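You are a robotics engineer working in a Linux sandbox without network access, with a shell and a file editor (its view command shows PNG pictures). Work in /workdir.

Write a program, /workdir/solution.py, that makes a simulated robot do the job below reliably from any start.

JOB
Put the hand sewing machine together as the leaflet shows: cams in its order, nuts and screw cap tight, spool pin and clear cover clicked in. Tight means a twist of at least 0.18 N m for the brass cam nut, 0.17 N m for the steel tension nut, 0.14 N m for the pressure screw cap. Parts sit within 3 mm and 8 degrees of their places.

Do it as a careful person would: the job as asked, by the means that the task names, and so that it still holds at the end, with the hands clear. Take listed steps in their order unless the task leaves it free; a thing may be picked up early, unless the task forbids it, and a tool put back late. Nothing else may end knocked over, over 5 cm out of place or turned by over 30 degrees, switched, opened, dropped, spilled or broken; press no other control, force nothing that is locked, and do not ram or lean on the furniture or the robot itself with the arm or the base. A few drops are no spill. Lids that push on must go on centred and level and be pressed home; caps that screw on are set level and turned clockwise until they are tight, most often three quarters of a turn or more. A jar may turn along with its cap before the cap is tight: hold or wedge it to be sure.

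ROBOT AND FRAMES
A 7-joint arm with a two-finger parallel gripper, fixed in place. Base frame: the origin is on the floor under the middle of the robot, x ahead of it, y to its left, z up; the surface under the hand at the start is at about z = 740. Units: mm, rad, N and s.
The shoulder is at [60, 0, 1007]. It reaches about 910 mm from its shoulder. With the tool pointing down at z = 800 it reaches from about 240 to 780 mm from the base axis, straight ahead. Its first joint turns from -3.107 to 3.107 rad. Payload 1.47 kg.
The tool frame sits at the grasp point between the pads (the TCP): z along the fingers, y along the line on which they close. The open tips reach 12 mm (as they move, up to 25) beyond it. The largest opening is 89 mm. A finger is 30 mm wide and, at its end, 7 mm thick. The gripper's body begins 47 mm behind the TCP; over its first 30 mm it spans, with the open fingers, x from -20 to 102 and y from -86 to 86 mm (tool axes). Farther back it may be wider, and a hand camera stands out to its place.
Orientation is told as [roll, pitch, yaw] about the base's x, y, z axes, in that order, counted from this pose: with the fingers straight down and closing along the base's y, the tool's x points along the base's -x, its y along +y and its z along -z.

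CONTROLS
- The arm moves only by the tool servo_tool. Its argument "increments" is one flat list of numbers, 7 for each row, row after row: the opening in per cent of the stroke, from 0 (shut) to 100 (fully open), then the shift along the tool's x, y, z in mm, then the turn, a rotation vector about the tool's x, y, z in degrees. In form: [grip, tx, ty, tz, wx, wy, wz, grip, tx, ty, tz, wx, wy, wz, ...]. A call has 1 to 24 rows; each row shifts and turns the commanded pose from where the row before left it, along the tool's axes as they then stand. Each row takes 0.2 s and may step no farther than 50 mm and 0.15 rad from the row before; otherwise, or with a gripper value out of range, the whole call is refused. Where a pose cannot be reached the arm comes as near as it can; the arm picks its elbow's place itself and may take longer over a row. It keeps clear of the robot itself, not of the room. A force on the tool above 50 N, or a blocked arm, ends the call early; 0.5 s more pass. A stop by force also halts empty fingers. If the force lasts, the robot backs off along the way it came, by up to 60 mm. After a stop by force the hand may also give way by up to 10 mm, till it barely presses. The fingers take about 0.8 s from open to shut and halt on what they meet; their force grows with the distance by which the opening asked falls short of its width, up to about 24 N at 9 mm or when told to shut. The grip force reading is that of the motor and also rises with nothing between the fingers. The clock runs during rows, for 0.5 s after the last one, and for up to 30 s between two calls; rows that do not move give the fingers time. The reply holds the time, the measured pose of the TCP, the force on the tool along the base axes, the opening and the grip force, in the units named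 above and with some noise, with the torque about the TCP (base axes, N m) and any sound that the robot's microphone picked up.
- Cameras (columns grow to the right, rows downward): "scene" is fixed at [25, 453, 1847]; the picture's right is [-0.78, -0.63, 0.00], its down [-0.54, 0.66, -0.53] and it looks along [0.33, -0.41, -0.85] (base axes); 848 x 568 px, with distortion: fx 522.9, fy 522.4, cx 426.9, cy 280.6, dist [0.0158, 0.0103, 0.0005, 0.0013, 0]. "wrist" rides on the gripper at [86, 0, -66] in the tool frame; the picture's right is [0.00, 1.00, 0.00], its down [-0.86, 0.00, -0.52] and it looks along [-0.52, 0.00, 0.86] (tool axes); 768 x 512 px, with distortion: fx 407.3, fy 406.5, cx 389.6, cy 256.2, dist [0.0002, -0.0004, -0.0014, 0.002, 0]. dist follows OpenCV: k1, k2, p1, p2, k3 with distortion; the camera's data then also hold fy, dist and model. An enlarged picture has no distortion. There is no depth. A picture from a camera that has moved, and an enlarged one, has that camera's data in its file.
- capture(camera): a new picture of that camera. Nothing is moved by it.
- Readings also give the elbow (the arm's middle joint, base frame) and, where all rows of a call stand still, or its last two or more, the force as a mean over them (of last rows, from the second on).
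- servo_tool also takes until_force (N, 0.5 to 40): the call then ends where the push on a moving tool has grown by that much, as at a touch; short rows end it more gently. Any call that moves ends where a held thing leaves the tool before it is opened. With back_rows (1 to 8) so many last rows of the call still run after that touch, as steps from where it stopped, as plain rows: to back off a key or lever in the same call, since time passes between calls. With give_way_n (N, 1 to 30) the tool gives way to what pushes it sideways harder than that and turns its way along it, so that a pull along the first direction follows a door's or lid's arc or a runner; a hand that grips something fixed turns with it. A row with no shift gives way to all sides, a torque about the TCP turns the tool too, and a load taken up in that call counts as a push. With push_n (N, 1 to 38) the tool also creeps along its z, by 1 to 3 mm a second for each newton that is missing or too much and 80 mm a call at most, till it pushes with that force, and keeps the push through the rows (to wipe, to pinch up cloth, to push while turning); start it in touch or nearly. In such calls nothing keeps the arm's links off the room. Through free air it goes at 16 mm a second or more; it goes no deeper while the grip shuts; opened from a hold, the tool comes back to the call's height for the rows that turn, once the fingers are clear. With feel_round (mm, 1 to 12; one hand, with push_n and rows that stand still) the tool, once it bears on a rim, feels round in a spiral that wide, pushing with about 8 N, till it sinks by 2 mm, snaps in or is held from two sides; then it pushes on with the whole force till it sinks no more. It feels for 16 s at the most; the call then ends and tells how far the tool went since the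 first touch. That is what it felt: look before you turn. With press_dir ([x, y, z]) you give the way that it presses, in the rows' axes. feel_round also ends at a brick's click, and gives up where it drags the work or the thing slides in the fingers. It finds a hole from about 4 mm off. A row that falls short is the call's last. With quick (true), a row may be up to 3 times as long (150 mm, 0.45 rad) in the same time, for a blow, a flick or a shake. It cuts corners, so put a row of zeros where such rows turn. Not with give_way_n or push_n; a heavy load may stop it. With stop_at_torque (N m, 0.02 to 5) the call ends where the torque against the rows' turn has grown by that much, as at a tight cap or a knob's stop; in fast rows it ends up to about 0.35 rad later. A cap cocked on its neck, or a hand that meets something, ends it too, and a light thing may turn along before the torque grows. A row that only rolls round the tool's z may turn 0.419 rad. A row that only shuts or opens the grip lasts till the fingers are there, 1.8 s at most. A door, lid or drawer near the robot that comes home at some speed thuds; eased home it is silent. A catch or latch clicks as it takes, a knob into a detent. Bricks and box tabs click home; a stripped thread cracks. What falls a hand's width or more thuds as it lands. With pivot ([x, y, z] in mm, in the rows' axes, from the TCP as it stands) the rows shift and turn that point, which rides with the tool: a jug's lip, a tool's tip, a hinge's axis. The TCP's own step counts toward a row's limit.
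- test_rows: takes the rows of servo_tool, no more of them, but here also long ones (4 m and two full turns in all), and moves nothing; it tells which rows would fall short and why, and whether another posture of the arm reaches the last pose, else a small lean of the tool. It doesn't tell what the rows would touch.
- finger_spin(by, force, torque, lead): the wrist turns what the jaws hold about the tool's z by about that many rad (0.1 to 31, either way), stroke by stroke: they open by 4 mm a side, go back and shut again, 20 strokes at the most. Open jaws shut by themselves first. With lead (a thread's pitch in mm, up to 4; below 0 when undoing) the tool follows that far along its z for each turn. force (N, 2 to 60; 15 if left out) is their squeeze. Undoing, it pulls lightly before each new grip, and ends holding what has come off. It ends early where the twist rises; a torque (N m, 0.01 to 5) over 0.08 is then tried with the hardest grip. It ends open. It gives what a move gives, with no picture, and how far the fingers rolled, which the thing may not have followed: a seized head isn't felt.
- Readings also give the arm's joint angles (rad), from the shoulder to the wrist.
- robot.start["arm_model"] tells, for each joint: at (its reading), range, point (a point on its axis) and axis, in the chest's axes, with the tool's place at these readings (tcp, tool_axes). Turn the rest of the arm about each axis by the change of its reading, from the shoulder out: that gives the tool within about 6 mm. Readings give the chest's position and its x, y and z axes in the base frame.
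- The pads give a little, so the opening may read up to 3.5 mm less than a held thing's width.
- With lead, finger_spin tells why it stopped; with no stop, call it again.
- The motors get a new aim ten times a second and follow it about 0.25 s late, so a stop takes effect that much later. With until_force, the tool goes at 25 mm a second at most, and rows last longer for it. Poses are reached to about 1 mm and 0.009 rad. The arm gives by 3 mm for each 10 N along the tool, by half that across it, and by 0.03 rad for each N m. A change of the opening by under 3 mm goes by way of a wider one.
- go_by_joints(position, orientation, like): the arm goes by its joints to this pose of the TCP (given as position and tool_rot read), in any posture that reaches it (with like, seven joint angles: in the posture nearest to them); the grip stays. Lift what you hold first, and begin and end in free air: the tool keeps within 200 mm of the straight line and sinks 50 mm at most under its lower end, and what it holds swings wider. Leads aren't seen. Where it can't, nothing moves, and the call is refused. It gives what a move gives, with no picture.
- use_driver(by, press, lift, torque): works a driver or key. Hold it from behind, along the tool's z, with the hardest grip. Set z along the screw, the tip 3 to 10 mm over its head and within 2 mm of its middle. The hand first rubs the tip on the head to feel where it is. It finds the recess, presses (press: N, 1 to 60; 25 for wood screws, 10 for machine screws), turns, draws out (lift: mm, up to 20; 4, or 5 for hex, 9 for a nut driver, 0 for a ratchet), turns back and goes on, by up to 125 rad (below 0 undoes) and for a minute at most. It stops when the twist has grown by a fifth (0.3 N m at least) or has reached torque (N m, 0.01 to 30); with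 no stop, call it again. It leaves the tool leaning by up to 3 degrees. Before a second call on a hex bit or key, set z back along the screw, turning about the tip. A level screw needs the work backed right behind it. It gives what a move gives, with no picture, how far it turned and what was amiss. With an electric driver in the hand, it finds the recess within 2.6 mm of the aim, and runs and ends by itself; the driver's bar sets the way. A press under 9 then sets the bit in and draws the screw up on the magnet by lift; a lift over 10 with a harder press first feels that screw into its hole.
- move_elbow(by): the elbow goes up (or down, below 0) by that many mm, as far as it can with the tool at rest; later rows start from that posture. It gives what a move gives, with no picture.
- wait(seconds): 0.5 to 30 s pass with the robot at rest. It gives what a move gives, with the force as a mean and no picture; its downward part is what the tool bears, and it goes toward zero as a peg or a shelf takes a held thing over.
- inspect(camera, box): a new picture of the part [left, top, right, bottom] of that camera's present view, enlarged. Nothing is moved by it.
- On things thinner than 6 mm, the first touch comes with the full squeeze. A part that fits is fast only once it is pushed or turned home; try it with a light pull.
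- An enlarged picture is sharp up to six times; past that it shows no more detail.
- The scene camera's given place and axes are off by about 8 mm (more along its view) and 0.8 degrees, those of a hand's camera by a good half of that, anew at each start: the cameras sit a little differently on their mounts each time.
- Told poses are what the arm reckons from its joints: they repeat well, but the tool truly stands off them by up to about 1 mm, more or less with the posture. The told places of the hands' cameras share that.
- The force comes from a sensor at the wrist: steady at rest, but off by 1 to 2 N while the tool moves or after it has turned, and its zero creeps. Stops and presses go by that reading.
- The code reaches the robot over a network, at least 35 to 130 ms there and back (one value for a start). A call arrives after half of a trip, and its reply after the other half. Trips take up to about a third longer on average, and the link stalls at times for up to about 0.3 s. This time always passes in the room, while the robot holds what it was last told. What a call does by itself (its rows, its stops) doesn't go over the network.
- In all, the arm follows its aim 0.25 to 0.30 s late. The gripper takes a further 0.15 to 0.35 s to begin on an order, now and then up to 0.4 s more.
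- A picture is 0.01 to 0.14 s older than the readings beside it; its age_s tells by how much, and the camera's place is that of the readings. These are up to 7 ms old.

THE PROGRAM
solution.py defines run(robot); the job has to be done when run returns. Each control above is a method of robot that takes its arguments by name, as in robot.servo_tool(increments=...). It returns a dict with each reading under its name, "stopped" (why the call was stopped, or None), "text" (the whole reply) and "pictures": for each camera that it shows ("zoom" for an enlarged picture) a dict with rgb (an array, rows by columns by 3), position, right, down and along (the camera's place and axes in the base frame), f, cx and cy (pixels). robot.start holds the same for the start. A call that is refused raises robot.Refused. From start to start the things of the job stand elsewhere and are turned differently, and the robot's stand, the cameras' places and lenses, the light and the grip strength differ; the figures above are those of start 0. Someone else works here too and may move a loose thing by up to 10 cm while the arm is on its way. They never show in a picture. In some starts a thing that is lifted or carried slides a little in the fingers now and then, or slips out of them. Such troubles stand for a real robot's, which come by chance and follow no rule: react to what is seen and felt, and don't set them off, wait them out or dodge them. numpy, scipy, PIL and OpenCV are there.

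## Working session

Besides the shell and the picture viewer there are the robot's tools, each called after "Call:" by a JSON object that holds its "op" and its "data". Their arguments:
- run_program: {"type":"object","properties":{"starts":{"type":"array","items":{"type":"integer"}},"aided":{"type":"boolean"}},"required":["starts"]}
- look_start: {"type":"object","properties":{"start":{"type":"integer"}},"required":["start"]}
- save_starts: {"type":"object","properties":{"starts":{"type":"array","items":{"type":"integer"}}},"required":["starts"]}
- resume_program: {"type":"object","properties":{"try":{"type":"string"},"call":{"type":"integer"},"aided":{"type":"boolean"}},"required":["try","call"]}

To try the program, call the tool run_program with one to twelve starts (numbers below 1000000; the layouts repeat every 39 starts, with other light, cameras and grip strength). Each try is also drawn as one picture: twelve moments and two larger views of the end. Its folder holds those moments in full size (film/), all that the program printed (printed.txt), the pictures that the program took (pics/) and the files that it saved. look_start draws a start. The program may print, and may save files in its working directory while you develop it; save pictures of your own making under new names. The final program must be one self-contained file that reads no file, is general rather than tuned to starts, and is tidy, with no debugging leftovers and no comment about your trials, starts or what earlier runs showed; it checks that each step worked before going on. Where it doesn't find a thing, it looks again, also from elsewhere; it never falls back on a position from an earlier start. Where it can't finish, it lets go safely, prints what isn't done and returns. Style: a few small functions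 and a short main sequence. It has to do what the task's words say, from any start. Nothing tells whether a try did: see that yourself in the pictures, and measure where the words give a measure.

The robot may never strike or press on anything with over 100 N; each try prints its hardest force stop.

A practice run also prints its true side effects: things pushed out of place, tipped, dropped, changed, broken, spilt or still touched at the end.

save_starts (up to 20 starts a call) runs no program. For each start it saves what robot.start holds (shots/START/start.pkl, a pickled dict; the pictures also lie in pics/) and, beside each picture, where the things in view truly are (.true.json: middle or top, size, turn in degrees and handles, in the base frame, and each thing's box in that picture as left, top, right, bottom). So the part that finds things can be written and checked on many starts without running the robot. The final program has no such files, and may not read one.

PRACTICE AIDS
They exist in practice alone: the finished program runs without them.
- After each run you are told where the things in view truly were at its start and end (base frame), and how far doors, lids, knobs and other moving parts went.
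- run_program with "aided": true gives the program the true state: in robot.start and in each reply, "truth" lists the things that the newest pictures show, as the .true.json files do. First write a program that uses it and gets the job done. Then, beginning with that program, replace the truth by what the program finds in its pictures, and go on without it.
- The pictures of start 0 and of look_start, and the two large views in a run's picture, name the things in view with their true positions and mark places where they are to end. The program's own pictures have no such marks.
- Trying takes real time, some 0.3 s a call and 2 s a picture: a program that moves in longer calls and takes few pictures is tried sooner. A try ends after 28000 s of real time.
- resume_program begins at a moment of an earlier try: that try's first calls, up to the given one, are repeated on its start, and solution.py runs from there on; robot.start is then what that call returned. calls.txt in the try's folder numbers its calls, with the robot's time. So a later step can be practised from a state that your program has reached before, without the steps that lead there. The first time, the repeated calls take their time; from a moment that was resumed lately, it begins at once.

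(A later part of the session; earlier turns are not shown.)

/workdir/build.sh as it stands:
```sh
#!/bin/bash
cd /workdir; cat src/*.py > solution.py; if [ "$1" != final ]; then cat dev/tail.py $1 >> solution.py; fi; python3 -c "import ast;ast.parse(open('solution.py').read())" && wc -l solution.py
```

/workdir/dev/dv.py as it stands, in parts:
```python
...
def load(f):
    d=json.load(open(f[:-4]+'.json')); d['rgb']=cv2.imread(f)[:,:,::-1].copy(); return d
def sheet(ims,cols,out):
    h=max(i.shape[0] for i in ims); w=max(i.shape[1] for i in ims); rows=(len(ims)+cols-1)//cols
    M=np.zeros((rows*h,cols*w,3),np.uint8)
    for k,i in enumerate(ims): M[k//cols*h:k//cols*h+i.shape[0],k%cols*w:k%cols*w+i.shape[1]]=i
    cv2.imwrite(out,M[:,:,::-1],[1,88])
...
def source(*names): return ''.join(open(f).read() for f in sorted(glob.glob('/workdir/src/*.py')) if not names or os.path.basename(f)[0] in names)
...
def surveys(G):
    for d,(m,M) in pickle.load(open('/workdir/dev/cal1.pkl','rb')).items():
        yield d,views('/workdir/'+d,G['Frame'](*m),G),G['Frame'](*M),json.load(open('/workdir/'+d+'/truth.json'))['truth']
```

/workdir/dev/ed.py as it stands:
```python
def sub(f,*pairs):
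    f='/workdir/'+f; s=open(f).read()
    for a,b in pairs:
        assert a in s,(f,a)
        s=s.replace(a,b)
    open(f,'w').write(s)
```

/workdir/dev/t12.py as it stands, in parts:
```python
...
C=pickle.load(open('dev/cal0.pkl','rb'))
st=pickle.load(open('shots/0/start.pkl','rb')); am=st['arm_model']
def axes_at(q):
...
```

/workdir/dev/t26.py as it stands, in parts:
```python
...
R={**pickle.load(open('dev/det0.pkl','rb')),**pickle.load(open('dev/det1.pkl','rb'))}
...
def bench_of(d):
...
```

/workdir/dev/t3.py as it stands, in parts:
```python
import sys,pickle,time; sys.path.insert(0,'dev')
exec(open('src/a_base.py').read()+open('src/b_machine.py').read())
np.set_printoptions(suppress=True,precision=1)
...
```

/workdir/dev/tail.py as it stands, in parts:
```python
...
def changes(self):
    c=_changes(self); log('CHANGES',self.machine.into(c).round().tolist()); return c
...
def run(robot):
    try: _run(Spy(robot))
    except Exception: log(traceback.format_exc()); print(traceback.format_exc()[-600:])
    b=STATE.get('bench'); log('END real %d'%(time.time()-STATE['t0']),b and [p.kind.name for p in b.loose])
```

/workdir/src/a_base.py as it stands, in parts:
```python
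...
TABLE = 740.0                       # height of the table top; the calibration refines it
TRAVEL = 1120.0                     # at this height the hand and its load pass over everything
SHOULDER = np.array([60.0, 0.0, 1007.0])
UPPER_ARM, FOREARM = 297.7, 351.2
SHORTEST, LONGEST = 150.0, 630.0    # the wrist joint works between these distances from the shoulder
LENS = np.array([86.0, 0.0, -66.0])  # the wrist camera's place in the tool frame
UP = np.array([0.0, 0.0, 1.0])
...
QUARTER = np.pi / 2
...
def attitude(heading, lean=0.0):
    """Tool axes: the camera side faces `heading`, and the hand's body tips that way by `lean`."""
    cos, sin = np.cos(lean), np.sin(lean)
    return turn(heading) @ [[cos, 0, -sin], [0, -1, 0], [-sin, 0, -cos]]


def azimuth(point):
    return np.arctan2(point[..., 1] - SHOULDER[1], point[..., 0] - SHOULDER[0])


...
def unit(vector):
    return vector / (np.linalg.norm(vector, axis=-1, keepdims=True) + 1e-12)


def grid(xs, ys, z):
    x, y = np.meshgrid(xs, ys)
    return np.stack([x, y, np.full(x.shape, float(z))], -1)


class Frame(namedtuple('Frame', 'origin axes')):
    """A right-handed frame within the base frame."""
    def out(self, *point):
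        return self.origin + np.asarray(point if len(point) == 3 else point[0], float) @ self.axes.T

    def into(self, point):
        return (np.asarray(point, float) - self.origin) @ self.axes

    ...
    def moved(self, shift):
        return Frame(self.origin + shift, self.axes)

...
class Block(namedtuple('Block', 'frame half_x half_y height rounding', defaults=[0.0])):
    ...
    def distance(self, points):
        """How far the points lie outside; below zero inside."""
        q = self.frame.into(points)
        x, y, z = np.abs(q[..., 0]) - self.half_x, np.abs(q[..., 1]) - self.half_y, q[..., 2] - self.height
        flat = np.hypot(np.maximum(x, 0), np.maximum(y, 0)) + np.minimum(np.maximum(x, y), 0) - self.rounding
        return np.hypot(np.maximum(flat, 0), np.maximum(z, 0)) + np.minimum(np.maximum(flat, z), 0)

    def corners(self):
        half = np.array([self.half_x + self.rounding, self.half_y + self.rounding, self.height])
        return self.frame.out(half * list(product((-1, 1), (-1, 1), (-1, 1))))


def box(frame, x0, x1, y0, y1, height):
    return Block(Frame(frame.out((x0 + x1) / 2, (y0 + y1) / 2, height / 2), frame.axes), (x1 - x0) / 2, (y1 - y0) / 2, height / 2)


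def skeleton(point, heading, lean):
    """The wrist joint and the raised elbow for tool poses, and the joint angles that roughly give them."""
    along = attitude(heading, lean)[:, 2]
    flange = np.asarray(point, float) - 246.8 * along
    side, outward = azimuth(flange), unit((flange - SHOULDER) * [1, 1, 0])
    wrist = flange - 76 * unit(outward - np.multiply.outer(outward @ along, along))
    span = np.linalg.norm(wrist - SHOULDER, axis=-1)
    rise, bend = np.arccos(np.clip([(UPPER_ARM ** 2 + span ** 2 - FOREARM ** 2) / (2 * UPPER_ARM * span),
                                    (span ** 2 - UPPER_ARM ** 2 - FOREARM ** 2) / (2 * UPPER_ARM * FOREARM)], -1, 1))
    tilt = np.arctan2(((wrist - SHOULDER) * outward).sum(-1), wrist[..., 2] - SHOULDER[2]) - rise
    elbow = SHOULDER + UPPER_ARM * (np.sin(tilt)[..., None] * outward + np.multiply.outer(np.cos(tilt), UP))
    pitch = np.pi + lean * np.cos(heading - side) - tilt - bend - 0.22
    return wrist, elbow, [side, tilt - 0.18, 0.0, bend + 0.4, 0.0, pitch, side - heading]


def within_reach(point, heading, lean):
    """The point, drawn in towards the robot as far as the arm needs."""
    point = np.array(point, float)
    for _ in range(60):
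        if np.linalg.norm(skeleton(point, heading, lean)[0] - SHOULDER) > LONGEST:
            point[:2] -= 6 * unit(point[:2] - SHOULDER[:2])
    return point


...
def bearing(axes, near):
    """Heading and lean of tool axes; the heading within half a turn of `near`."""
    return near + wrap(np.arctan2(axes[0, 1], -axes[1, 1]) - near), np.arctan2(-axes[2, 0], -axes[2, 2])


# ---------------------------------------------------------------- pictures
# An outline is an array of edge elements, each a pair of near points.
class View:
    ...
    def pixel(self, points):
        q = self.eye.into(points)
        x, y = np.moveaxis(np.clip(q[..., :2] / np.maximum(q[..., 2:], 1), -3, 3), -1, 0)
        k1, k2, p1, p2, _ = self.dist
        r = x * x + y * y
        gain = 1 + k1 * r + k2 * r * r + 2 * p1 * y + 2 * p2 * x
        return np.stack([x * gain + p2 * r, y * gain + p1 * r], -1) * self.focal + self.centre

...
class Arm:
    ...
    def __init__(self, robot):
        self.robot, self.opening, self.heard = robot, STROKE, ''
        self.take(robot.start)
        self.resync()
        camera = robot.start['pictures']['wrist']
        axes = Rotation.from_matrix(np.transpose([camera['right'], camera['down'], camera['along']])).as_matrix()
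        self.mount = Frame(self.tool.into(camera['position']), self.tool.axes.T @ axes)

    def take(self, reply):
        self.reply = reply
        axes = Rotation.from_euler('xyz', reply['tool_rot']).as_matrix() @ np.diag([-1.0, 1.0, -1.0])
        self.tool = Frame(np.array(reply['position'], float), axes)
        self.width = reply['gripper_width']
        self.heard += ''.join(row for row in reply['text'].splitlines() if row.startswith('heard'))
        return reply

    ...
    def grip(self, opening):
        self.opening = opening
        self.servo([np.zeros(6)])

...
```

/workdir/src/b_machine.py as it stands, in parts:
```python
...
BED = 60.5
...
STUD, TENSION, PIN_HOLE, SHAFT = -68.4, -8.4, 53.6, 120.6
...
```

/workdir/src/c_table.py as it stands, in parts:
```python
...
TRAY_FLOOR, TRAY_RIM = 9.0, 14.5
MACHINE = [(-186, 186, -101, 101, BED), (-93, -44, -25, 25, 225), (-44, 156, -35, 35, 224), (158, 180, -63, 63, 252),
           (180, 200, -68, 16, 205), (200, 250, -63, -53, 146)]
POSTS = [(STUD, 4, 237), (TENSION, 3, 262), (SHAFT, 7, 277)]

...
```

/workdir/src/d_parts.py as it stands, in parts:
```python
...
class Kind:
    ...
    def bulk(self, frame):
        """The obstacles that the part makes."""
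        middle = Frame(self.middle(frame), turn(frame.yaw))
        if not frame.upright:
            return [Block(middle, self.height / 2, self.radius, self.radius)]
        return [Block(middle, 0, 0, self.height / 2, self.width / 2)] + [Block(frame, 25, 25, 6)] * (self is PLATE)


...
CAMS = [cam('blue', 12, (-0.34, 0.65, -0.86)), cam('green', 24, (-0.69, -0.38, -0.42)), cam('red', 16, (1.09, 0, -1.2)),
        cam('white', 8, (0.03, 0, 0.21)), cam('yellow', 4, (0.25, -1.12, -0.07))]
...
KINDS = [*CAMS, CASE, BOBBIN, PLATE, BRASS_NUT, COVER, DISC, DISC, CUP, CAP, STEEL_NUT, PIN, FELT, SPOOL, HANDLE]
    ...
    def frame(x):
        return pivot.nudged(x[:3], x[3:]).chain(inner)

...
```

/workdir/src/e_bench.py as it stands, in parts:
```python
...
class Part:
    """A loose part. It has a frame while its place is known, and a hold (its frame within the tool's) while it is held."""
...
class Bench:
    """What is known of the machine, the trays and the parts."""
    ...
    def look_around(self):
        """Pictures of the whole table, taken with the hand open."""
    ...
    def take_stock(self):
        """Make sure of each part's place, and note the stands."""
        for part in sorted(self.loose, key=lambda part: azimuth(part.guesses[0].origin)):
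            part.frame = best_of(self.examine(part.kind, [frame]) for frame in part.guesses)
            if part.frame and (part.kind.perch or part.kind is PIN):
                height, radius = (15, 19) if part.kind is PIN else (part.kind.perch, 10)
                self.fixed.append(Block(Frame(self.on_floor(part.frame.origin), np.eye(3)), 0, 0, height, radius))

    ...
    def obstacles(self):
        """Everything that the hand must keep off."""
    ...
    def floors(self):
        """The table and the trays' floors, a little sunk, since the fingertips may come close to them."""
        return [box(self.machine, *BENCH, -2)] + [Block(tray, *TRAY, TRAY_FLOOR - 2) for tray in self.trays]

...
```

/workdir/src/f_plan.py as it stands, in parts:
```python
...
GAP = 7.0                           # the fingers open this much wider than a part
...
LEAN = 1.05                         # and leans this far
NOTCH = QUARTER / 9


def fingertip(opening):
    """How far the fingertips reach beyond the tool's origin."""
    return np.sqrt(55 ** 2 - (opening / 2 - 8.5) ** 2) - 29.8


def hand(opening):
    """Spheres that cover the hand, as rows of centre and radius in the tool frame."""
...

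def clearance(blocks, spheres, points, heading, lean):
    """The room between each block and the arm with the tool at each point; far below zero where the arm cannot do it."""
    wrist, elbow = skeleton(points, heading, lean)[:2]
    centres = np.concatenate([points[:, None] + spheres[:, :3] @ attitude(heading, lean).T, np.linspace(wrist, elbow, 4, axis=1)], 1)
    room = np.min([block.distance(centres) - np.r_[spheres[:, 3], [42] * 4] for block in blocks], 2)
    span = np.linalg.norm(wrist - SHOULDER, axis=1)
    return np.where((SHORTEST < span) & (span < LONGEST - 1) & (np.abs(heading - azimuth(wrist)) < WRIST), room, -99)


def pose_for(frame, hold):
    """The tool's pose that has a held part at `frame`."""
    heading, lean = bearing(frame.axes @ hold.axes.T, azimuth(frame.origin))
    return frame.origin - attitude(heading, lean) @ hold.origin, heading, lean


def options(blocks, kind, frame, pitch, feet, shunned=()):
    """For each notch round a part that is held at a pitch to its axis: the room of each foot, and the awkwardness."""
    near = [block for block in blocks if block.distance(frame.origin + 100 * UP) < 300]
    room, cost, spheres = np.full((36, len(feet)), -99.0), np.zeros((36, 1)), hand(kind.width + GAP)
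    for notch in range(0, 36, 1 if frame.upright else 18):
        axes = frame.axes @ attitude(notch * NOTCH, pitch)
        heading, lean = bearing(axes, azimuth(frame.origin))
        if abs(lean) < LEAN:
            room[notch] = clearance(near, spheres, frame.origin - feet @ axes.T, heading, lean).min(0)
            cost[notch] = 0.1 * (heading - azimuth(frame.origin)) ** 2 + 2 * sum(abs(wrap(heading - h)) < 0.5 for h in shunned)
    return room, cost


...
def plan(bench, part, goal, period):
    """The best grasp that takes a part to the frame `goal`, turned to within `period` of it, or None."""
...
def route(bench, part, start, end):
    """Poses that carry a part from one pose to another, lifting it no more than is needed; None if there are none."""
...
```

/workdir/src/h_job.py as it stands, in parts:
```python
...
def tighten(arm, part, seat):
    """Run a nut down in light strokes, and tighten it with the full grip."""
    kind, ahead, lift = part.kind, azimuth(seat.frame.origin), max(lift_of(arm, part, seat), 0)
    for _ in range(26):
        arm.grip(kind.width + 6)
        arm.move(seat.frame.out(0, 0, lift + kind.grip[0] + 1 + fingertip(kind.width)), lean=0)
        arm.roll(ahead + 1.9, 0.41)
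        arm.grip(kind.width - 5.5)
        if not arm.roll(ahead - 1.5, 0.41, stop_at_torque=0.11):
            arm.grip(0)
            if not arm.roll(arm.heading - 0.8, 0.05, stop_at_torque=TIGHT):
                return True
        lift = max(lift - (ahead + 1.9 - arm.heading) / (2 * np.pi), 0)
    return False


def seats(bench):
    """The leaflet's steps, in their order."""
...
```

View /workdir/v/a.jpg

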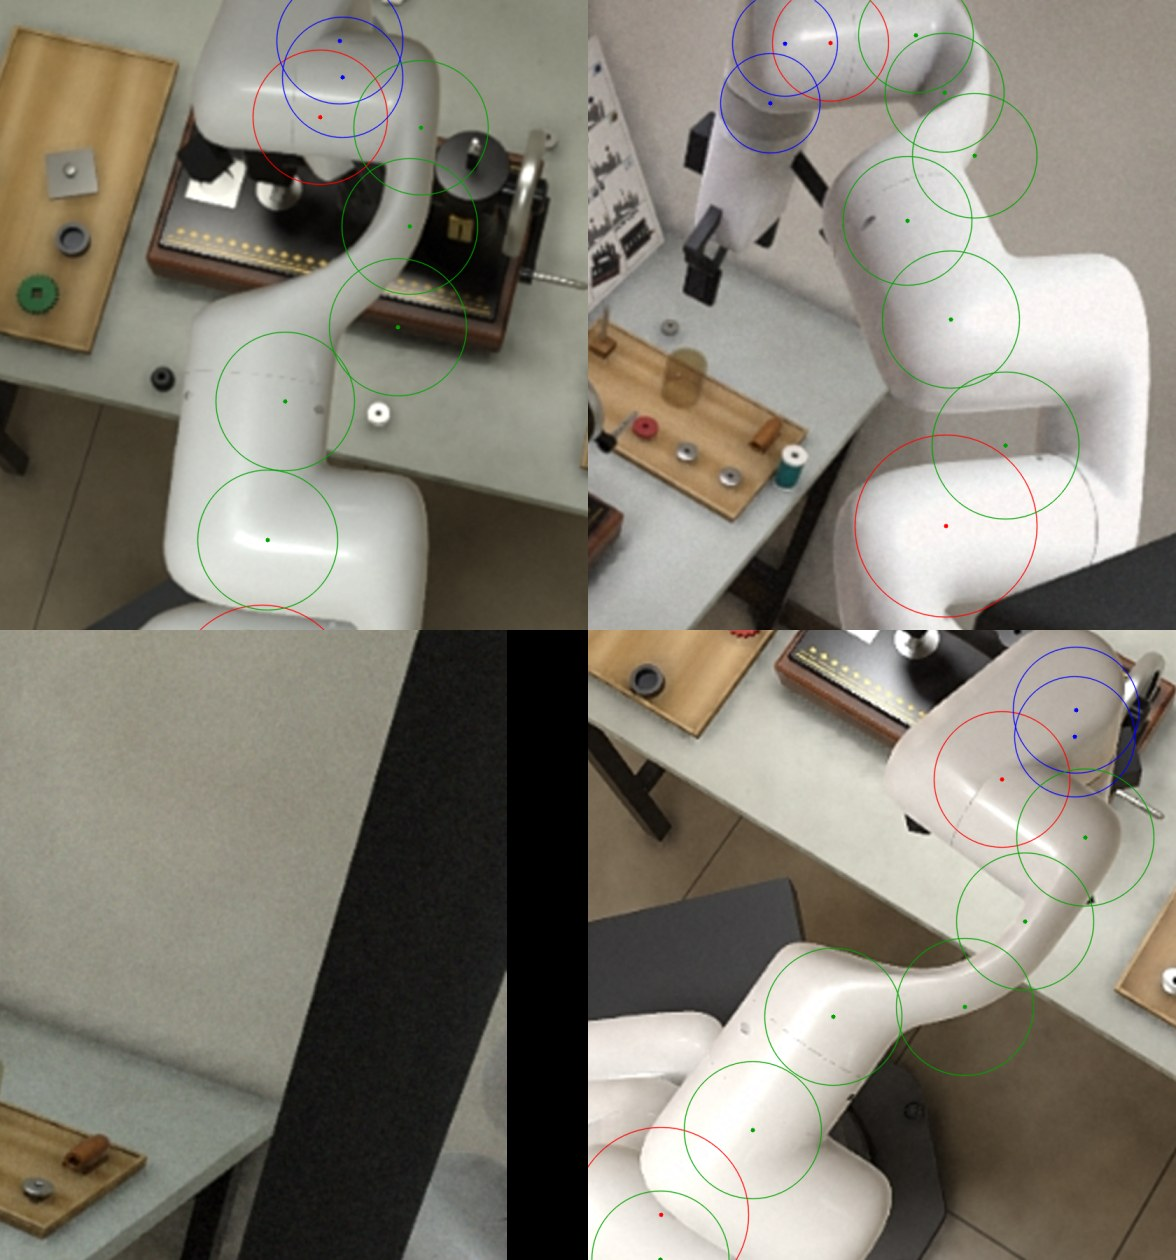

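```bash
cd /workdir && python3 - <<'EOF'
import sys; sys.path.insert(0,'dev')
from ed import sub
sub('src/a_base.py',
('''    """The wrist joint and the raised elbow for tool poses, and the joint angles that roughly give them."""''',
 '''    """The wrist joint and the forearm's direction for tool poses, and the joint angles that roughly give them."""'''),
('''    elbow = SHOULDER + UPPER_ARM * (np.sin(tilt)[..., None] * outward + np.multiply.outer(np.cos(tilt), UP))
    pitch = np.pi + lean * np.cos(heading - side) - tilt - bend - 0.22
    return wrist, elbow, [side, tilt - 0.18, 0.0, bend + 0.4, 0.0, pitch, side - heading]''',
'''    slope = tilt + bend + 0.22
    forearm = np.sin(slope)[..., None] * outward + np.multiply.outer(np.cos(slope), UP)
    return wrist, forearm, [side, tilt - 0.18, 0.0, bend + 0.4, 0.0, np.pi + lean * np.cos(heading - side) - slope, side - heading]'''),
('150.0, 630.0','150.0, 641.0'))
sub('src/f_plan.py',
('''NOTCH = QUARTER / 9
''','''NOTCH = QUARTER / 9
LINKS = np.array([(0, -38, 36), (0, 0, 36), (0, 45, 36), (40, 48, 34), (80, 35, 36), (125, 12, 42), (170, 0, 47), (250, 0, 48),
                  (250, 60, 48)])   # spheres that cover the forearm: how far behind the wrist joint, how far right, radius
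'''),
('''    wrist, elbow = skeleton(points, heading, lean)[:2]
    centres = np.concatenate([points[:, None] + spheres[:, :3] @ attitude(heading, lean).T, np.linspace(wrist, elbow, 4, axis=1)], 1)
    room = np.min([block.distance(centres) - np.r_[spheres[:, 3], [42] * 4] for block in blocks], 2)
''','''    axes, (wrist, forearm, _) = attitude(heading, lean), skeleton(points, heading, lean)
    right = unit(np.cross(axes[:, 2], points - wrist))
    links = wrist[:, None] - LINKS[:, :1] * forearm[:, None] + LINKS[:, 1:2] * right[:, None]
    centres = np.concatenate([points[:, None] + spheres[:, :3] @ axes.T, links], 1)
    room = np.min([block.distance(centres) - np.r_[spheres[:, 3], LINKS[:, 2]] for block in blocks], 2)
'''))
EOF
cat > dev/t31.py <<'EOF'
from t26 import *
import t26
d=[k for k in R if k.endswith('start16')][0]
B=bench_of(d); print(B.machine.origin,np.degrees(B.machine.yaw))
for seat in seats(B)[:6]:
    part=next(p for p in B.loose if p.kind is seat.kind); B.loose.remove(part); B.fixed+=seat.kind.bulk(seat.frame)[:1]
seat=seats(B)[6]; part=next(p for p in B.loose if p.kind is seat.kind); kind=part.kind
blocks=B.obstacles()+B.floors()
shifts,depths=np.array(list(product([0,-4,4,-8,8,-11,11],np.linspace(0,2.5,4)))).T
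sp=hand(kind.width+GAP)
w,f,_=skeleton(np.array([[500.,0,800]]),0,0); print('right',unit(np.cross(attitude(0,0)[:,2],np.array([500.,0,800])-w)),f)
for L in (641,645):
 t26.LONGEST=L
 for pitch in np.arange(-9,-2)*np.pi/32:
  best=(-999,)
  for notch in range(0,12):
    feet=np.c_[shifts,0*shifts,fingertip(kind.width)-depths]-kind.grip[1]*attitude(0,pitch)[2]
    axes=part.frame.axes@attitude(notch*NOTCH,pitch); h,l=bearing(axes,azimuth(part.frame.origin)); pts=part.frame.origin-feet@axes.T
    c=clearance(blocks,sp,pts,h,l); f=c.min(0).argmax(); 
    w,e=skeleton(pts[f],h,l)[:2]
    best=max(best,(c[:,f].min().round(1),notch,'%.2f'%(h-azimuth(part.frame.origin)),shifts[f],[(int(k),round(blocks[k].height),float(c[k,f].round(1))) for k in np.nonzero(c[:,f]<8)[0]][:4],B.machine.into(w).round(),round(np.linalg.norm(w-SHOULDER))))
  print('%.2f'%pitch,*best)
EOF
python3 dev/t31.py
```

```text
[390.07 437.48 740.19] -45.079766439639464
right [[ 0. -1.  0.]] [[ 0.57  0.   -0.82]]
-0.88 -31.8 2 -0.81 -11.0 [(1, 112, -31.8), (2, 112, -20.8), (16, 237, -29.3), (32, 4, 3.7)] [-104.   62.  163.] 640
-0.79 -29.3 3 -0.64 -11.0 [(1, 112, -13.3), (2, 112, -29.3), (16, 237, 4.7), (17, 262, -22.6)] [-69.  61. 171.] 628
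-0.69 -21.7 3 -0.64 -11.0 [(1, 112, -7.0), (2, 112, -15.9), (16, 237, 7.6), (17, 262, -21.7)] [-64.  75. 188.] 638
-0.59 -18.4 5 -0.29 -11.0 [(2, 112, -18.4), (17, 262, -13.6), (32, 4, 3.5), (44, -1, 3.8)] [-22.  76. 194.] 631
-0.49 -10.6 6 -0.11 -4.0 [(2, 112, -10.6), (17, 262, -7.6), (32, 4, 3.6), (44, -1, 2.9)] [ -6.  86. 209.] 636
-0.39 -99.0 11 0.76 0.0 [(0, 30, -99.0), (1, 112, -99.0), (2, 112, -99.0), (3, 126, -99.0)] [ 58. 136. 236.] 679
-0.29 -99.0 11 0.76 0.0 [(0, 30, -99.0), (1, 112, -99.0), (2, 112, -99.0), (3, 126, -99.0)] [ 43. 151. 248.] 695
-0.88 -31.8 2 -0.81 -11.0 [(1, 112, -31.8), (2, 112, -20.8), (16, 237, -29.3), (32, 4, 3.7)] [-104.   62.  163.] 640
-0.79 -25.6 2 -0.81 -4.0 [(1, 112, -25.6), (2, 112, -22.1), (16, 237, -20.6), (17, 262, 5.9)] [-99.  70. 176.] 644
-0.69 -21.7 3 -0.64 -11.0 [(1, 112, -7.0), (2, 112, -15.9), (16, 237, 7.6), (17, 262, -21.7)] [-64.  75. 188.] 638
-0.59 -18.4 5 -0.29 -11.0 [(2, 112, -18.4), (17, 262, -13.6), (32, 4, 3.5), (44, -1, 3.8)] [-22.  76. 194.] 631
-0.49 -10.6 6 -0.11 -4.0 [(2, 112, -10.6), (17, 262, -7.6), (32, 4, 3.6), (44, -1, 2.9)] [ -6.  86. 209.] 636
-0.39 -7.1 7 0.06 11.0 [(2, 112, -7.1), (17, 262, 1.3), (32, 4, 3.5), (44, -1, -2.0)] [  9.  94. 221.] 642
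-0.29 -99.0 11 0.76 0.0 [(0, 30, -99.0), (1, 112, -99.0), (2, 112, -99.0), (3, 126, -99.0)] [ 43. 151. 248.] 695
```

```bash
cd /workdir && cat > dev/t34.py <<'EOF'
from dv import *
exec(source('a','b','c'))
ims=[]
for d,V,M,T in surveys(globals()):
    if not d.endswith('014_start0'): continue
    for k in (1,2,5,6):
        v=V[k]; K=2.5; im=cv2.resize((255*(v.rgb/255.)**0.5).astype(np.uint8),None,fx=K,fy=K,interpolation=cv2.INTER_CUBIC)
        for b in MACHINE[1:3]:
            c=[M.out(x,y,b[4]) for x,y in((b[0],b[2]),(b[1],b[2]),(b[1],b[3]),(b[0],b[3]))]
            cv2.polylines(im,[np.int32((v.pixel(np.array(c))+.5)*K)],True,(255,0,0),1,cv2.LINE_AA)
        c=(v.pixel(M.out(30,0,180))*K).astype(int); x0,y0=np.clip(c-[450,330],0,None)
        ims.append(cv2.resize(im[y0:y0+660,x0:x0+900],None,fx=.75,fy=.75,interpolation=cv2.INTER_AREA))
sheet(ims,2,'v/a.jpg')
EOF
python3 dev/t34.py
```

```text
(no output)
```

View /workdir/v/a.jpg

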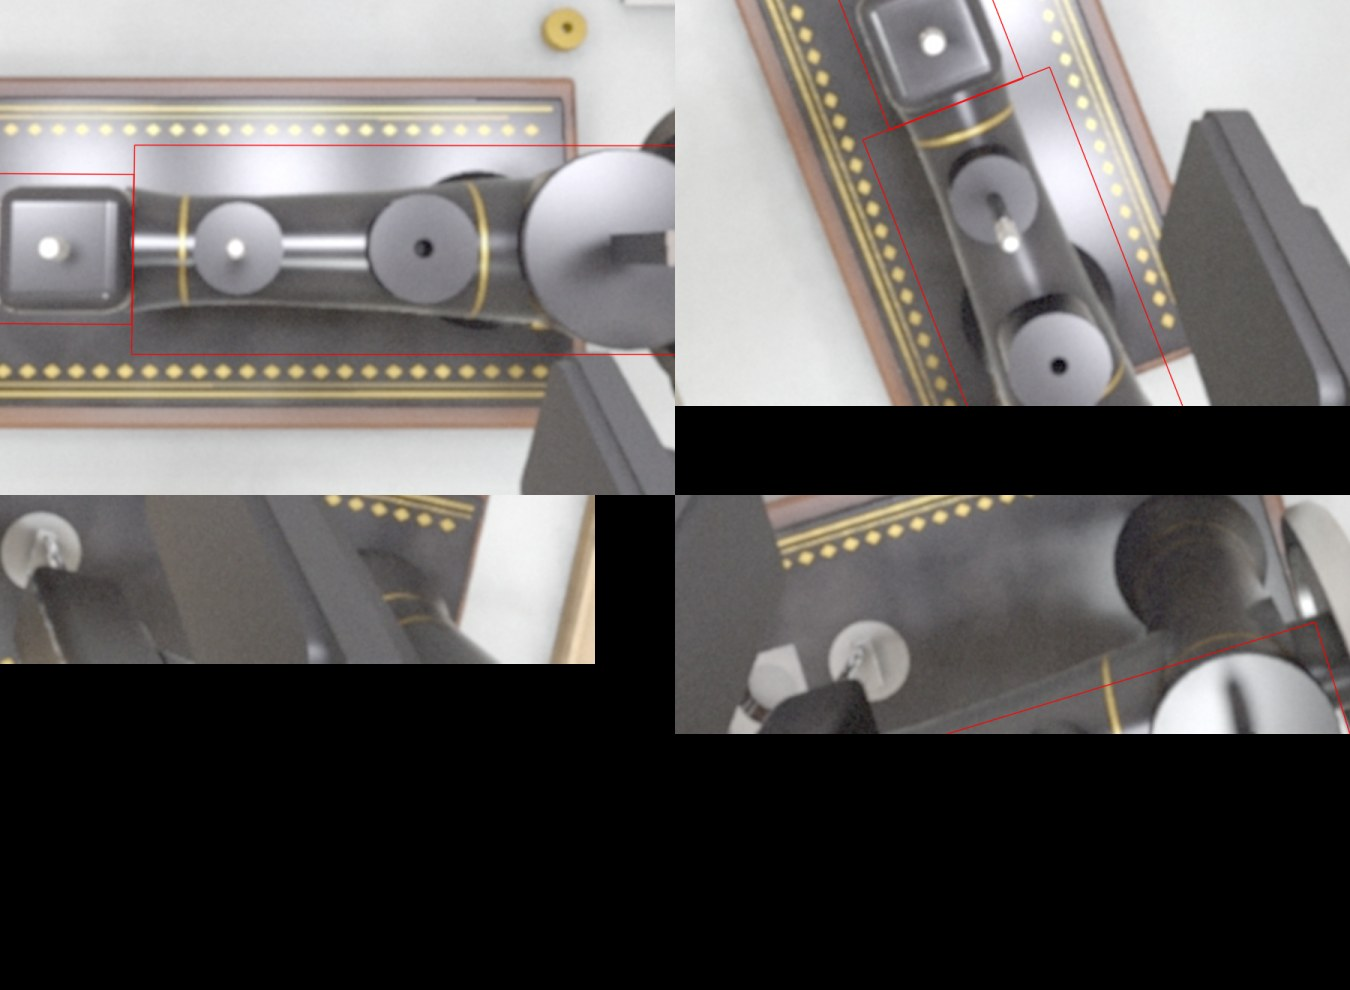

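```bash
cd /workdir && python3 - <<'EOF'
import sys; sys.path.insert(0,'dev')
from ed import sub
sub('src/c_table.py',
('''(-93, -44, -25, 25, 225), (-44, 156, -35, 35, 224), (158, 180, -63, 63, 252),
           (180, 200, -68, 16, 205), (200, 250, -63, -53, 146)]
POSTS = [(STUD, 4, 237), (TENSION, 3, 262), (SHAFT, 7, 277)]''',
'''(-93, -44, -23, 23, 225), (-44, 86, -22, 22, 214), (86, 156, -35, 35, 224),
           (158, 180, -63, 63, 252), (180, 200, -68, 16, 205), (200, 250, -63, -53, 146)]
POSTS = [(STUD, 4, 237), (TENSION, 3, 262), (TENSION, 15, 225), (PIN_HOLE, 18, 225), (SHAFT, 7, 277)]'''))
EOF
python3 dev/t31.py
```

```text
[390.07 437.48 740.19] -45.079766439639464
right [[ 0. -1.  0.]] [[ 0.57  0.   -0.82]]
-0.88 -28.1 3 -0.64 -11.0 [(1, 112, -22.4), (2, 107, -27.9), (17, 237, -1.9), (18, 262, -16.4)] [-74.  47. 154.] 619
-0.79 -22.2 3 -0.64 -11.0 [(1, 112, -12.2), (2, 107, -15.1), (17, 237, 3.9), (18, 262, -22.2)] [-70.  59. 173.] 627
-0.69 -20.1 5 -0.29 -11.0 [(1, 112, -7.1), (2, 107, -20.1), (18, 262, -7.7), (19, 225, -17.3)] [-22.  59. 175.] 616
-0.59 -11.2 5 -0.29 -4.0 [(1, 112, 3.5), (2, 107, -8.7), (18, 262, -10.2), (19, 225, -9.3)] [-23.  69. 193.] 624
-0.49 -10.1 6 -0.11 -8.0 [(2, 107, -0.8), (18, 262, -8.8), (19, 225, 5.4), (20, 225, -10.1)] [ -6.  89. 211.] 640
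-0.39 -99.0 11 0.76 0.0 [(0, 30, -99.0), (1, 112, -99.0), (2, 107, -99.0), (3, 112, -99.0)] [ 58. 136. 236.] 679
-0.29 -99.0 11 0.76 0.0 [(0, 30, -99.0), (1, 112, -99.0), (2, 107, -99.0), (3, 112, -99.0)] [ 43. 151. 248.] 695
-0.88 -28.1 3 -0.64 -11.0 [(1, 112, -22.4), (2, 107, -27.9), (17, 237, -1.9), (18, 262, -16.4)] [-74.  47. 154.] 619
-0.79 -22.2 3 -0.64 -11.0 [(1, 112, -12.2), (2, 107, -15.1), (17, 237, 3.9), (18, 262, -22.2)] [-70.  59. 173.] 627
-0.69 -20.1 5 -0.29 -11.0 [(1, 112, -7.1), (2, 107, -20.1), (18, 262, -7.7), (19, 225, -17.3)] [-22.  59. 175.] 616
-0.59 -11.2 5 -0.29 -4.0 [(1, 112, 3.5), (2, 107, -8.7), (18, 262, -10.2), (19, 225, -9.3)] [-23.  69. 193.] 624
-0.49 -9.9 6 -0.11 -11.0 [(2, 107, -1.1), (18, 262, -9.6), (19, 225, 3.8), (20, 225, -9.9)] [ -6.  92. 212.] 642
-0.39 -7.2 7 0.06 11.0 [(2, 107, 3.0), (3, 112, 5.5), (18, 262, 1.3), (20, 225, -7.2)] [  9.  94. 221.] 642
-0.29 -99.0 11 0.76 0.0 [(0, 30, -99.0), (1, 112, -99.0), (2, 107, -99.0), (3, 112, -99.0)] [ 43. 151. 248.] 695
```

```bash
cd /workdir && sed -i 's/150.0, 641.0/150.0, 635.0/' src/a_base.py && cat > dev/t35.py <<'EOF'
from t26 import *
import t26
d=[k for k in R if k.endswith('start'+sys.argv[1])][0]; N=int(sys.argv[2])
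B=bench_of(d)
for seat in seats(B)[:N]:
    part=next(p for p in B.loose if p.kind is seat.kind); B.loose.remove(part); B.fixed+=seat.kind.bulk(seat.frame)[:1]
seat=seats(B)[N]; part=next(p for p in B.loose if p.kind is seat.kind); kind=part.kind
goal=seat.frame.moved((seat.slack + 5 * (seat.frame.origin[2] < TABLE + BED)) * seat.frame.axes[:, 2])
g=plan(B,part,goal,kind.period)
p0=pose_for(g.start,g.hold); o=seat.frame.axes[:,2]; p1=pose_for(Frame(seat.frame.origin+(seat.mouth+17)*o,g.goal.axes),g.hold)
print(kind.name,B.machine.into(p0[0]),p0[1]-azimuth(p0[0]),p0[2],B.machine.into(p1[0]),p1[1]-azimuth(p1[0]),p1[1]-B.machine.yaw)
part.hold,part.frame=g.hold,None
_p=t26.profile
def prof(blocks,spheres,corners):
    r=_p(blocks,spheres,corners)
    marks = np.r_[0, np.cumsum(np.linalg.norm(np.diff(corners, axis=0) * [1, 1, 0, 130, 130], axis=1) + 1e-6)]
    ways = marks[-1] * (1 - np.cos(np.linspace(0, np.pi, int(marks[-1] / 32) + 2))) / 2
    poses = np.transpose([np.interp(ways, marks, values) for values in corners.T])
    levels = corners[-1, 2] + 15 * np.arange((corners[:, 2].min() - corners[-1, 2]) // 15, (TRAVEL - corners[-1, 2]) / 15)
    first, last = (clearance(blocks, spheres, pose[None, :3], *pose[3:]) for pose in corners[[0, -1]])
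    free = np.array([(clearance(blocks, spheres, grid(*pose[:2, None], 0)[0] + levels[:, None] * UP, *pose[3:])
                      > np.clip(np.minimum(first + 0.4 * way, last + 0.4 * (marks[-1] - way)) - 1, 1, 20)).all(0)
                     for way, pose in zip(ways, poses)])
    if len(corners)==2:
        for w,f in zip(ways,free): print('%4.0f'%w,''.join('.#'[int(x)] for x in ~f))
    print(r is not None); return r
t26.profile=prof
route(B,part,p0,p1)
EOF
python3 dev/t35.py 10 0; python3 dev/t35.py 2 15;python3 dev/t35.py 4 2
```

```text
bobbin case [-357.29  -78.29   41.08] 1.115718529490374 0.2945243112740431 [-136.7     1.13  103.78] 0.24951544062516695 2.2689280275926285
   0 ##...###################
   9 ##....##################
  33 ##.....#################
  71 ###......###############
 117 ###.......##############
 166 #####......#############
 212 ######......############
 250 ######......############
 275 ######.......###########
 283 #####........###########
True
False
False
False
False
False
True
False
False
spool pin [414.    97.    64.02] -0.028967616554706588 -0.0 [ 53.6   -0.   295.02] 0.0565459614811612 1.5707963267948968
   0 ######################
   7 ####.#################
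  26 ######...#############
  56 ######........########
  95 ####..............####
 141 #####................#
 191 #############.........
 240 ###################...
 286 #####################.
 326 #####################.
 356 ####################..
 375 #################.....
 382 ################......
False
False
False
False
False
False
False
False
False
cover plate [-257.     60.91   46.16] -0.631410371909143 0.19634954084936207 [-137.31   -4.    114.66] 1.0468247929674575 3.141592653589793
   0 #...###################
   9 #.....#################
  36 ##.......##############
  76 ######......###########
 123 ######..........#######
 170 ######..............###
 209 ######.................
 236 ######.................
 245 #####..................
True
False
False
False
False
True
True
True
True
```

```bash
cd /workdir && python3 - <<'EOF'
import sys; sys.path.insert(0,'dev')
from ed import sub
sub('src/a_base.py',('150.0, 635.0','150.0, 640.0'),
('- SHOULDER) > LONGEST:','- SHOULDER) > LONGEST - 4:'))
sub('src/f_plan.py',
('def clearance(blocks, spheres, points, heading, lean):','def clearance(blocks, spheres, points, heading, lean, reserve=0):'),
('(span < LONGEST - 1)','(span < LONGEST - reserve)'),
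('feet @ axes.T, heading, lean).min(0)','feet @ axes.T, heading, lean, 10).min(0)'),
('(TRAVEL - corners[-1, 2]) / 15)','(TRAVEL + 40 - corners[-1, 2]) / 15)'))
EOF
export OMP_NUM_THREADS=1 && (python3 dev/t26.py 0 > /tmp/a0 2>&1 & python3 dev/t26.py 1 > /tmp/a1 2>&1; wait; cat /tmp/a0 /tmp/a1 | grep -B1 -e '--' -e NONE -e '\*')
cat > dev/mock.py <<'EOF'
from dv import *
import t26
exec(source())
st=pickle.load(open('shots/0/start.pkl','rb'))
class Robot:
    start=st; Refused=KeyError
    def __init__(s): s.p=np.array(st['position'],float); s.R=Rotation.from_euler('xyz',st['tool_rot']).as_matrix()@np.diag([-1.,1,-1]); s.w=88.8; s.j=st['joint angles'][6]; s.n=0
    def rep(s,stop=None): s.n+=1; return dict(position=s.p.tolist(),tool_rot=Rotation.from_matrix(s.R@np.diag([-1.,1,-1])).as_euler('xyz').tolist(),gripper_width=s.w,grip_force=24,stopped=stop,text='heard: snap',wrist_force=[0,0,0],wrist_torque=[0,0,0],**{'joint angles':[0]*6+[s.j]},pictures=dict(wrist=st['pictures']['wrist'],zoom=st['pictures']['wrist']))
    def servo_tool(s,increments,**k):
        for r in np.reshape(increments,(-1,7)):
            assert np.linalg.norm(r[1:4])<=50 and np.linalg.norm(r[4:])<=(24.0 if abs(r[1:6]).max()<1e-9 else 8.59),r
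            s.p=s.p+s.R@r[1:4]; s.R=s.R@Rotation.from_rotvec(r[4:],degrees=True).as_matrix(); s.j+=np.radians(r[6]); s.w=max(r[0]*.888,CUR[0])
        return s.rep('torque' if 'stop_at_torque' in k else None)
    def go_by_joints(s,position,orientation,like): s.p=np.array(position); s.R=Rotation.from_euler('xyz',orientation).as_matrix()@np.diag([-1.,1,-1]); s.j=like[6]; return s.rep()
    def wait(s,**k): return s.rep()
    def capture(s,**k): return s.rep()
    def inspect(s,camera,box): assert 0<=box[0]<box[2]<=768 and 0<=box[1]<box[3]<=512,box; return s.rep()
CUR=[0]
def init(B,arm):
    M,S,TR,F=t26.R['runs/014_start0']
    B.arm=arm; B.machine=Frame(*M); B.sheet=Frame(*S); B.trays=[Frame(*t) for t in TR]; B.loose=[Part(k) for k in KINDS]; B.fixed=[]; B.cams=CAMS; B.white=np.zeros(3)
    for p,f in zip(B.loose,F): p.guesses=[Frame(*f)]
    B.take_stock(); B.first_views=B.look_around(); print(B.changes())
Bench.__init__=init; _l=locate; _p=take
def locate(kind,view,expected,*a):
    t=time.time(); out=_l(kind,view,expected,*a); T.append(time.time()-t); return (expected,1.0,*out[2:])
def take(b,part,g): CUR[0]=part.kind.width; return _p(b,part,g)
discord=lambda *a:np.zeros(1); T=[]
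r=Robot(); run(r); print('calls',r.n,'locate s',np.round(T,1))
EOF
python3 dev/mock.py
```

```text
      15 15 15 15 15 15 15 15 15 15 15 15 15 15 15 15 15 15 0
start16 plan 3.0 route 0.9 bobse 0.3/0.3, bobin 0.2/0.2, covte 0.2/0.2, yelam -0.1/-0.1, NONE white cam*[-17. 276.], braut -0.4/-0.4, steut 0.1/0.1, spoin -0.1/-0.1 
      15 30 15 15 15 15 15 15 15 15 15 15 15 -- 15 15 15 0
[]
the machine is put together
calls 437 locate s [0.1 0.8 0.1 0.1 0.1 0.1 0.1 0.1 0.1 0.2 0.2 0.3 0.1 0.2 0.3 0.  0.1 0.2 0.1 0.1 0.1 0.1 0.1 0.1 0.  0.1 0.2 0.1 0.1 0.2 0.3 0.1 0.2 0.3 0.1 0.2 0.3 0.1 0.1 0.2 0.1 0.1
 0.2 0.1 0.1 0.  0.1 0.1 0.1 0.1 0.1 0.1 0.1 0.1 0.1 0.  0.1 0.  0.1 0.1 0.1 0.  0.1 0.1 0.1 0.1 0.  0.  0.1 0.1 0.1 0.1 0.1 0.1 0.2 0.1]
```

```bash
cd /workdir && ./build.sh
```

```text
1343 solution.py
```

Call:
{"op": "run_program", "data": {"starts": [0,3,20,10], "aided": true}}

```text
start 0: the program ran to its end; ended at 738 s after 481 calls; force stops 0; side effects: none; picture: runs/021_start0/film.png
truly, at the start (base frame, mm): bobbin case middle [272.0, 218.0, 747.0], turned 106.0 degrees; orange bobbin middle [288.0, 344.0, 746.0], turned 146.0 degrees; bobbin cover plate middle [519.0, 198.0, 758.0], turned -90.0 degrees; blue stitch cam middle [455.0, 282.0, 753.0], turned -90.0 degrees; yellow stitch cam middle [401.0, 386.0, 744.0], turned 176.0 degrees; red stitch cam middle [274.0, 57.0, 744.0], turned 40.0 degrees; white stitch cam middle [668.0, 129.0, 744.0], turned -24.0 degrees; green stitch cam middle [391.0, 282.0, 753.0], turned -90.0 degrees; tension disc middle [327.0, -398.0, 758.0], turned -90.0 degrees; tension disc middle [391.0, -398.0, 758.0], turned -90.0 degrees; spring cup middle [401.0, 228.0, 757.0], turned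 -7.0 degrees; red spool felt middle [455.0, -398.0, 758.0], turned -90.0 degrees; teal thread spool middle [273.0, -446.0, 768.0], turned 131.0 degrees; wooden crank handle middle [327.0, -482.0, 761.0], turned 91.0 degrees; brass cam nut middle [624.0, -260.0, 747.0], turned 11.0 degrees; clear cam cover middle [455.0, -482.0, 779.0], turned -90.0 degrees
truly, at the end (base frame, mm): bobbin case middle [481.0, 66.0, 796.0], turned -35.0 degrees; orange bobbin middle [288.0, 344.0, 746.0], turned 146.0 degrees; bobbin cover plate middle [519.0, 198.0, 758.0], turned -90.0 degrees; blue stitch cam middle [455.0, 282.0, 753.0], turned -90.0 degrees; yellow stitch cam middle [401.0, 386.0, 744.0], turned 176.0 degrees; red stitch cam middle [274.0, 57.0, 744.0], turned 40.0 degrees; white stitch cam middle [668.0, 129.0, 744.0], turned -24.0 degrees; green stitch cam middle [391.0, 282.0, 753.0], turned -90.0 degrees; tension disc middle [327.0, -398.0, 758.0], turned -90.0 degrees; spring cup middle [401.0, 228.0, 757.0], turned -7.0 degrees; teal thread spool middle [273.0, -446.0, 768.0], turned 131.0 degrees; wooden crank handle middle [327.0, -482.0, 761.0], turned 91.0 degrees; brass cam nut middle [624.0, -260.0, 747.0], turned 11.0 degrees; pressure screw cap middle [485.0, 378.0, 752.0], turned -171.0 degrees; hand sewing machine middle [485.0, -100.0, 878.0], turned -90.0 degrees
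trying again: the bobbin case cannot be grasped
trying again: the bobbin case is not where it was seen
trying again: the bobbin case is not where it was seen
trying again: the bobbin case is not where it was seen
trying again: the bobbin case is not where it was seen
trying again: the bobbin case is not where it was seen
trying again: the bobbin case is not where it was seen
trying again: the bobbin case is not where it was seen
not fitted: bobbin case, bobbin, cover plate, blue cam, yellow cam, red cam, white cam, green cam, brass cam nut, clear cover, tension disc, tension disc, spring cup, screw cap, steel tension nut, spool pin, spool felt, thread spool, crank handle

start 3: the program ran to its end; ended at 926 s after 587 calls; force stops 0; side effects: none; picture: runs/021_start3/film.png
truly, at the start (base frame, mm): bobbin case middle [168.0, 582.0, 756.0], turned -39.0 degrees; orange bobbin middle [280.0, 267.0, 746.0], turned -157.0 degrees; bobbin cover plate middle [256.0, 601.0, 758.0], turned -43.0 degrees; blue stitch cam middle [90.0, 531.0, 753.0], turned -157.0 degrees; yellow stitch cam middle [238.0, 705.0, 753.0], turned -43.0 degrees; red stitch cam middle [30.0, 630.0, 744.0], turned -81.0 degrees; white stitch cam middle [195.0, 658.0, 753.0], turned -43.0 degrees; green stitch cam middle [93.0, 705.0, 744.0], turned -132.0 degrees; tension disc middle [548.0, 56.0, 758.0], turned -45.0 degrees; tension disc middle [593.0, 101.0, 758.0], turned -45.0 degrees; spring cup middle [189.0, 537.0, 757.0], turned 131.0 degrees; red spool felt middle [639.0, 146.0, 758.0], turned -45.0 degrees; teal thread spool middle [675.0, 216.0, 777.0], turned -8.0 degrees; wooden crank handle middle [607.0, -4.0, 761.0], turned 135.0 degrees; brass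 cam nut middle [654.0, 395.0, 747.0], turned 62.0 degrees; clear cam cover middle [698.0, 87.0, 779.0], turned -45.0 degrees
truly, at the end (base frame, mm): bobbin case middle [329.0, 493.0, 795.0], turned -53.0 degrees; orange bobbin middle [280.0, 267.0, 746.0], turned -157.0 degrees; bobbin cover plate middle [256.0, 601.0, 758.0], turned -43.0 degrees; blue stitch cam middle [90.0, 531.0, 753.0], turned -157.0 degrees; yellow stitch cam middle [238.0, 705.0, 753.0], turned -43.0 degrees; red stitch cam middle [30.0, 630.0, 744.0], turned -81.0 degrees; white stitch cam middle [195.0, 658.0, 753.0], turned -43.0 degrees; green stitch cam middle [93.0, 705.0, 744.0], turned -132.0 degrees; tension disc middle [548.0, 56.0, 758.0], turned -45.0 degrees; tension disc middle [593.0, 101.0, 758.0], turned -45.0 degrees; spring cup middle [189.0, 537.0, 757.0], turned 131.0 degrees; red spool felt middle [639.0, 146.0, 758.0], turned -45.0 degrees; teal thread spool middle [675.0, 216.0, 777.0], turned -8.0 degrees; wooden crank handle middle [607.0, -4.0, 761.0], turned 135.0 degrees; brass cam nut middle [654.0, 395.0, 747.0], turned 62.0 degrees; clear cam cover middle [698.0, 87.0, 779.0], turned -45.0 degrees
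trying again: the way to the bobbin case is blocked
trying again: the bobbin case cannot be grasped
trying again: the bobbin case cannot be grasped
trying again: the bobbin case cannot be grasped
trying again: the bobbin case cannot be grasped
trying again: the bobbin case cannot be grasped
trying again: the bobbin case cannot be grasped
trying again: the bobbin case is not in the fingers
not fitted: bobbin case, bobbin, cover plate, blue cam, yellow cam, red cam, white cam, green cam, brass cam nut, clear cover, tension disc, tension disc, spring cup, screw cap, steel tension nut, spool pin, spool felt, thread spool, crank handle

start 20: the program ran to its end; ended at 558 s after 356 calls; force stops 1, the hardest at 50 N; side effects: none; picture: runs/021_start20/film.png
truly, at the start (base frame, mm): bobbin case middle [237.0, 308.0, 747.0], turned 160.0 degrees; orange bobbin middle [392.0, 437.0, 755.0], turned 1.0 degrees; bobbin cover plate middle [469.0, 398.0, 758.0], turned -90.0 degrees; blue stitch cam middle [400.0, 494.0, 753.0], turned -7.0 degrees; yellow stitch cam middle [644.0, 250.0, 744.0], turned -144.0 degrees; red stitch cam middle [348.0, 577.0, 744.0], turned 151.0 degrees; white stitch cam middle [402.0, 376.0, 753.0], turned -68.0 degrees; green stitch cam middle [301.0, 504.0, 753.0], turned -87.0 degrees; tension disc middle [278.0, -192.0, 758.0], turned -90.0 degrees; tension disc middle [342.0, -192.0, 758.0], turned -90.0 degrees; spring cup middle [238.0, 30.0, 748.0], turned 72.0 degrees; red spool felt middle [406.0, -192.0, 758.0], turned -90.0 degrees; teal thread spool middle [480.0, -171.0, 777.0], turned 149.0 degrees; wooden crank handle middle [278.0, -276.0, 761.0], turned 91.0 degrees; brass cam nut middle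 [535.0, -351.0, 747.0], turned 20.0 degrees; clear cam cover middle [406.0, -276.0, 779.0], turned -90.0 degrees
truly, at the end (base frame, mm): bobbin case middle [430.0, 266.0, 794.0], turned 147.0 degrees; orange bobbin middle [392.0, 437.0, 755.0], turned 1.0 degrees; bobbin cover plate middle [469.0, 398.0, 758.0], turned -90.0 degrees; blue stitch cam middle [400.0, 494.0, 753.0], turned -7.0 degrees; yellow stitch cam middle [644.0, 250.0, 744.0], turned -144.0 degrees; red stitch cam middle [348.0, 577.0, 744.0], turned 151.0 degrees; white stitch cam middle [402.0, 376.0, 753.0], turned -68.0 degrees; green stitch cam middle [301.0, 504.0, 753.0], turned -87.0 degrees; tension disc middle [278.0, -192.0, 758.0], turned -90.0 degrees; tension disc middle [342.0, -192.0, 758.0], turned -90.0 degrees; spring cup middle [238.0, 30.0, 748.0], turned 72.0 degrees; red spool felt middle [406.0, -192.0, 758.0], turned -90.0 degrees; teal thread spool middle [480.0, -171.0, 777.0], turned 149.0 degrees; wooden crank handle middle [278.0, -276.0, 761.0], turned 91.0 degrees; brass cam nut middle [535.0, -351.0, 747.0], turned 20.0 degrees; clear cam cover middle [406.0, -276.0, 779.0], turned -90.0 degrees
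trying again: the bobbin case cannot be grasped
trying again: the bobbin case is not where it was seen
trying again: the bobbin case cannot be grasped
trying again: the bobbin case is not where it was seen
the machine is not put together: row 1 steps farther than a row can; nothing moved

start 10: the program ran to its end; ended at 1293 s after 508 calls; force stops 0; side effects: none; picture: runs/021_start10/film.png
truly, at the start (base frame, mm): bobbin case middle [53.0, 667.0, 756.0], turned -149.0 degrees; orange bobbin middle [187.0, 374.0, 746.0], turned -101.0 degrees; bobbin cover plate middle [166.0, 666.0, 758.0], turned 93.0 degrees; blue stitch cam middle [-43.0, 701.0, 744.0], turned -141.0 degrees; yellow stitch cam middle [193.0, 802.0, 753.0], turned -44.0 degrees; red stitch cam middle [16.0, 616.0, 753.0], turned -44.0 degrees; white stitch cam middle [355.0, 674.0, 744.0], turned -125.0 degrees; green stitch cam middle [31.0, 741.0, 744.0], turned 149.0 degrees; tension disc middle [477.0, 126.0, 758.0], turned -45.0 degrees; tension disc middle [523.0, 172.0, 758.0], turned -45.0 degrees; spring cup middle [108.0, 724.0, 757.0], turned 0.0 degrees; red spool felt middle [568.0, 217.0, 758.0], turned -45.0 degrees; teal thread spool middle [690.0, 223.0, 777.0], turned 76.0 degrees; wooden crank handle middle [537.0, 67.0, 761.0], turned 136.0 degrees; brass cam nut middle [586.0, 427.0, 747.0], turned 16.0 degrees; clear cam cover middle [627.0, 158.0, 779.0], turned -45.0 degrees
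truly, at the end (base frame, mm): bobbin case middle [258.0, 563.0, 793.0], turned 168.0 degrees; orange bobbin middle [259.0, 567.0, 799.0], turned -136.0 degrees; bobbin cover plate middle [166.0, 666.0, 758.0], turned 93.0 degrees; blue stitch cam middle [-43.0, 701.0, 744.0], turned -141.0 degrees; yellow stitch cam middle [193.0, 802.0, 753.0], turned -44.0 degrees; red stitch cam middle [16.0, 616.0, 753.0], turned -44.0 degrees; green stitch cam middle [31.0, 741.0, 744.0], turned 149.0 degrees; tension disc middle [477.0, 126.0, 758.0], turned -45.0 degrees; tension disc middle [523.0, 172.0, 758.0], turned -45.0 degrees; spring cup middle [108.0, 724.0, 757.0], turned 0.0 degrees; red spool felt middle [568.0, 217.0, 758.0], turned -45.0 degrees; teal thread spool middle [690.0, 223.0, 777.0], turned 76.0 degrees; wooden crank handle middle [537.0, 67.0, 761.0], turned 136.0 degrees; brass cam nut middle [586.0, 427.0, 747.0], turned 16.0 degrees; clear cam cover middle [627.0, 158.0, 779.0], turned -45.0 degrees; steel tension nut middle [730.0, 148.0, 747.0], turned -50.0 degrees
trying again: the way to the bobbin case is blocked
trying again: the bobbin does not go on
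trying again: the bobbin does not go on
trying again: the bobbin does not go on
trying again: the bobbin does not go on
trying again: the bobbin does not go on
trying again: the bobbin does not go on
trying again: the bobbin does not go on
trying again: the bobbin cannot be grasped
not fitted: bobbin, cover plate, blue cam, yellow cam, red cam, white cam, green cam, brass cam nut, clear cover, tension disc, tension disc, spring cup, screw cap, steel tension nut, spool pin, spool felt, thread spool, crank handle
```

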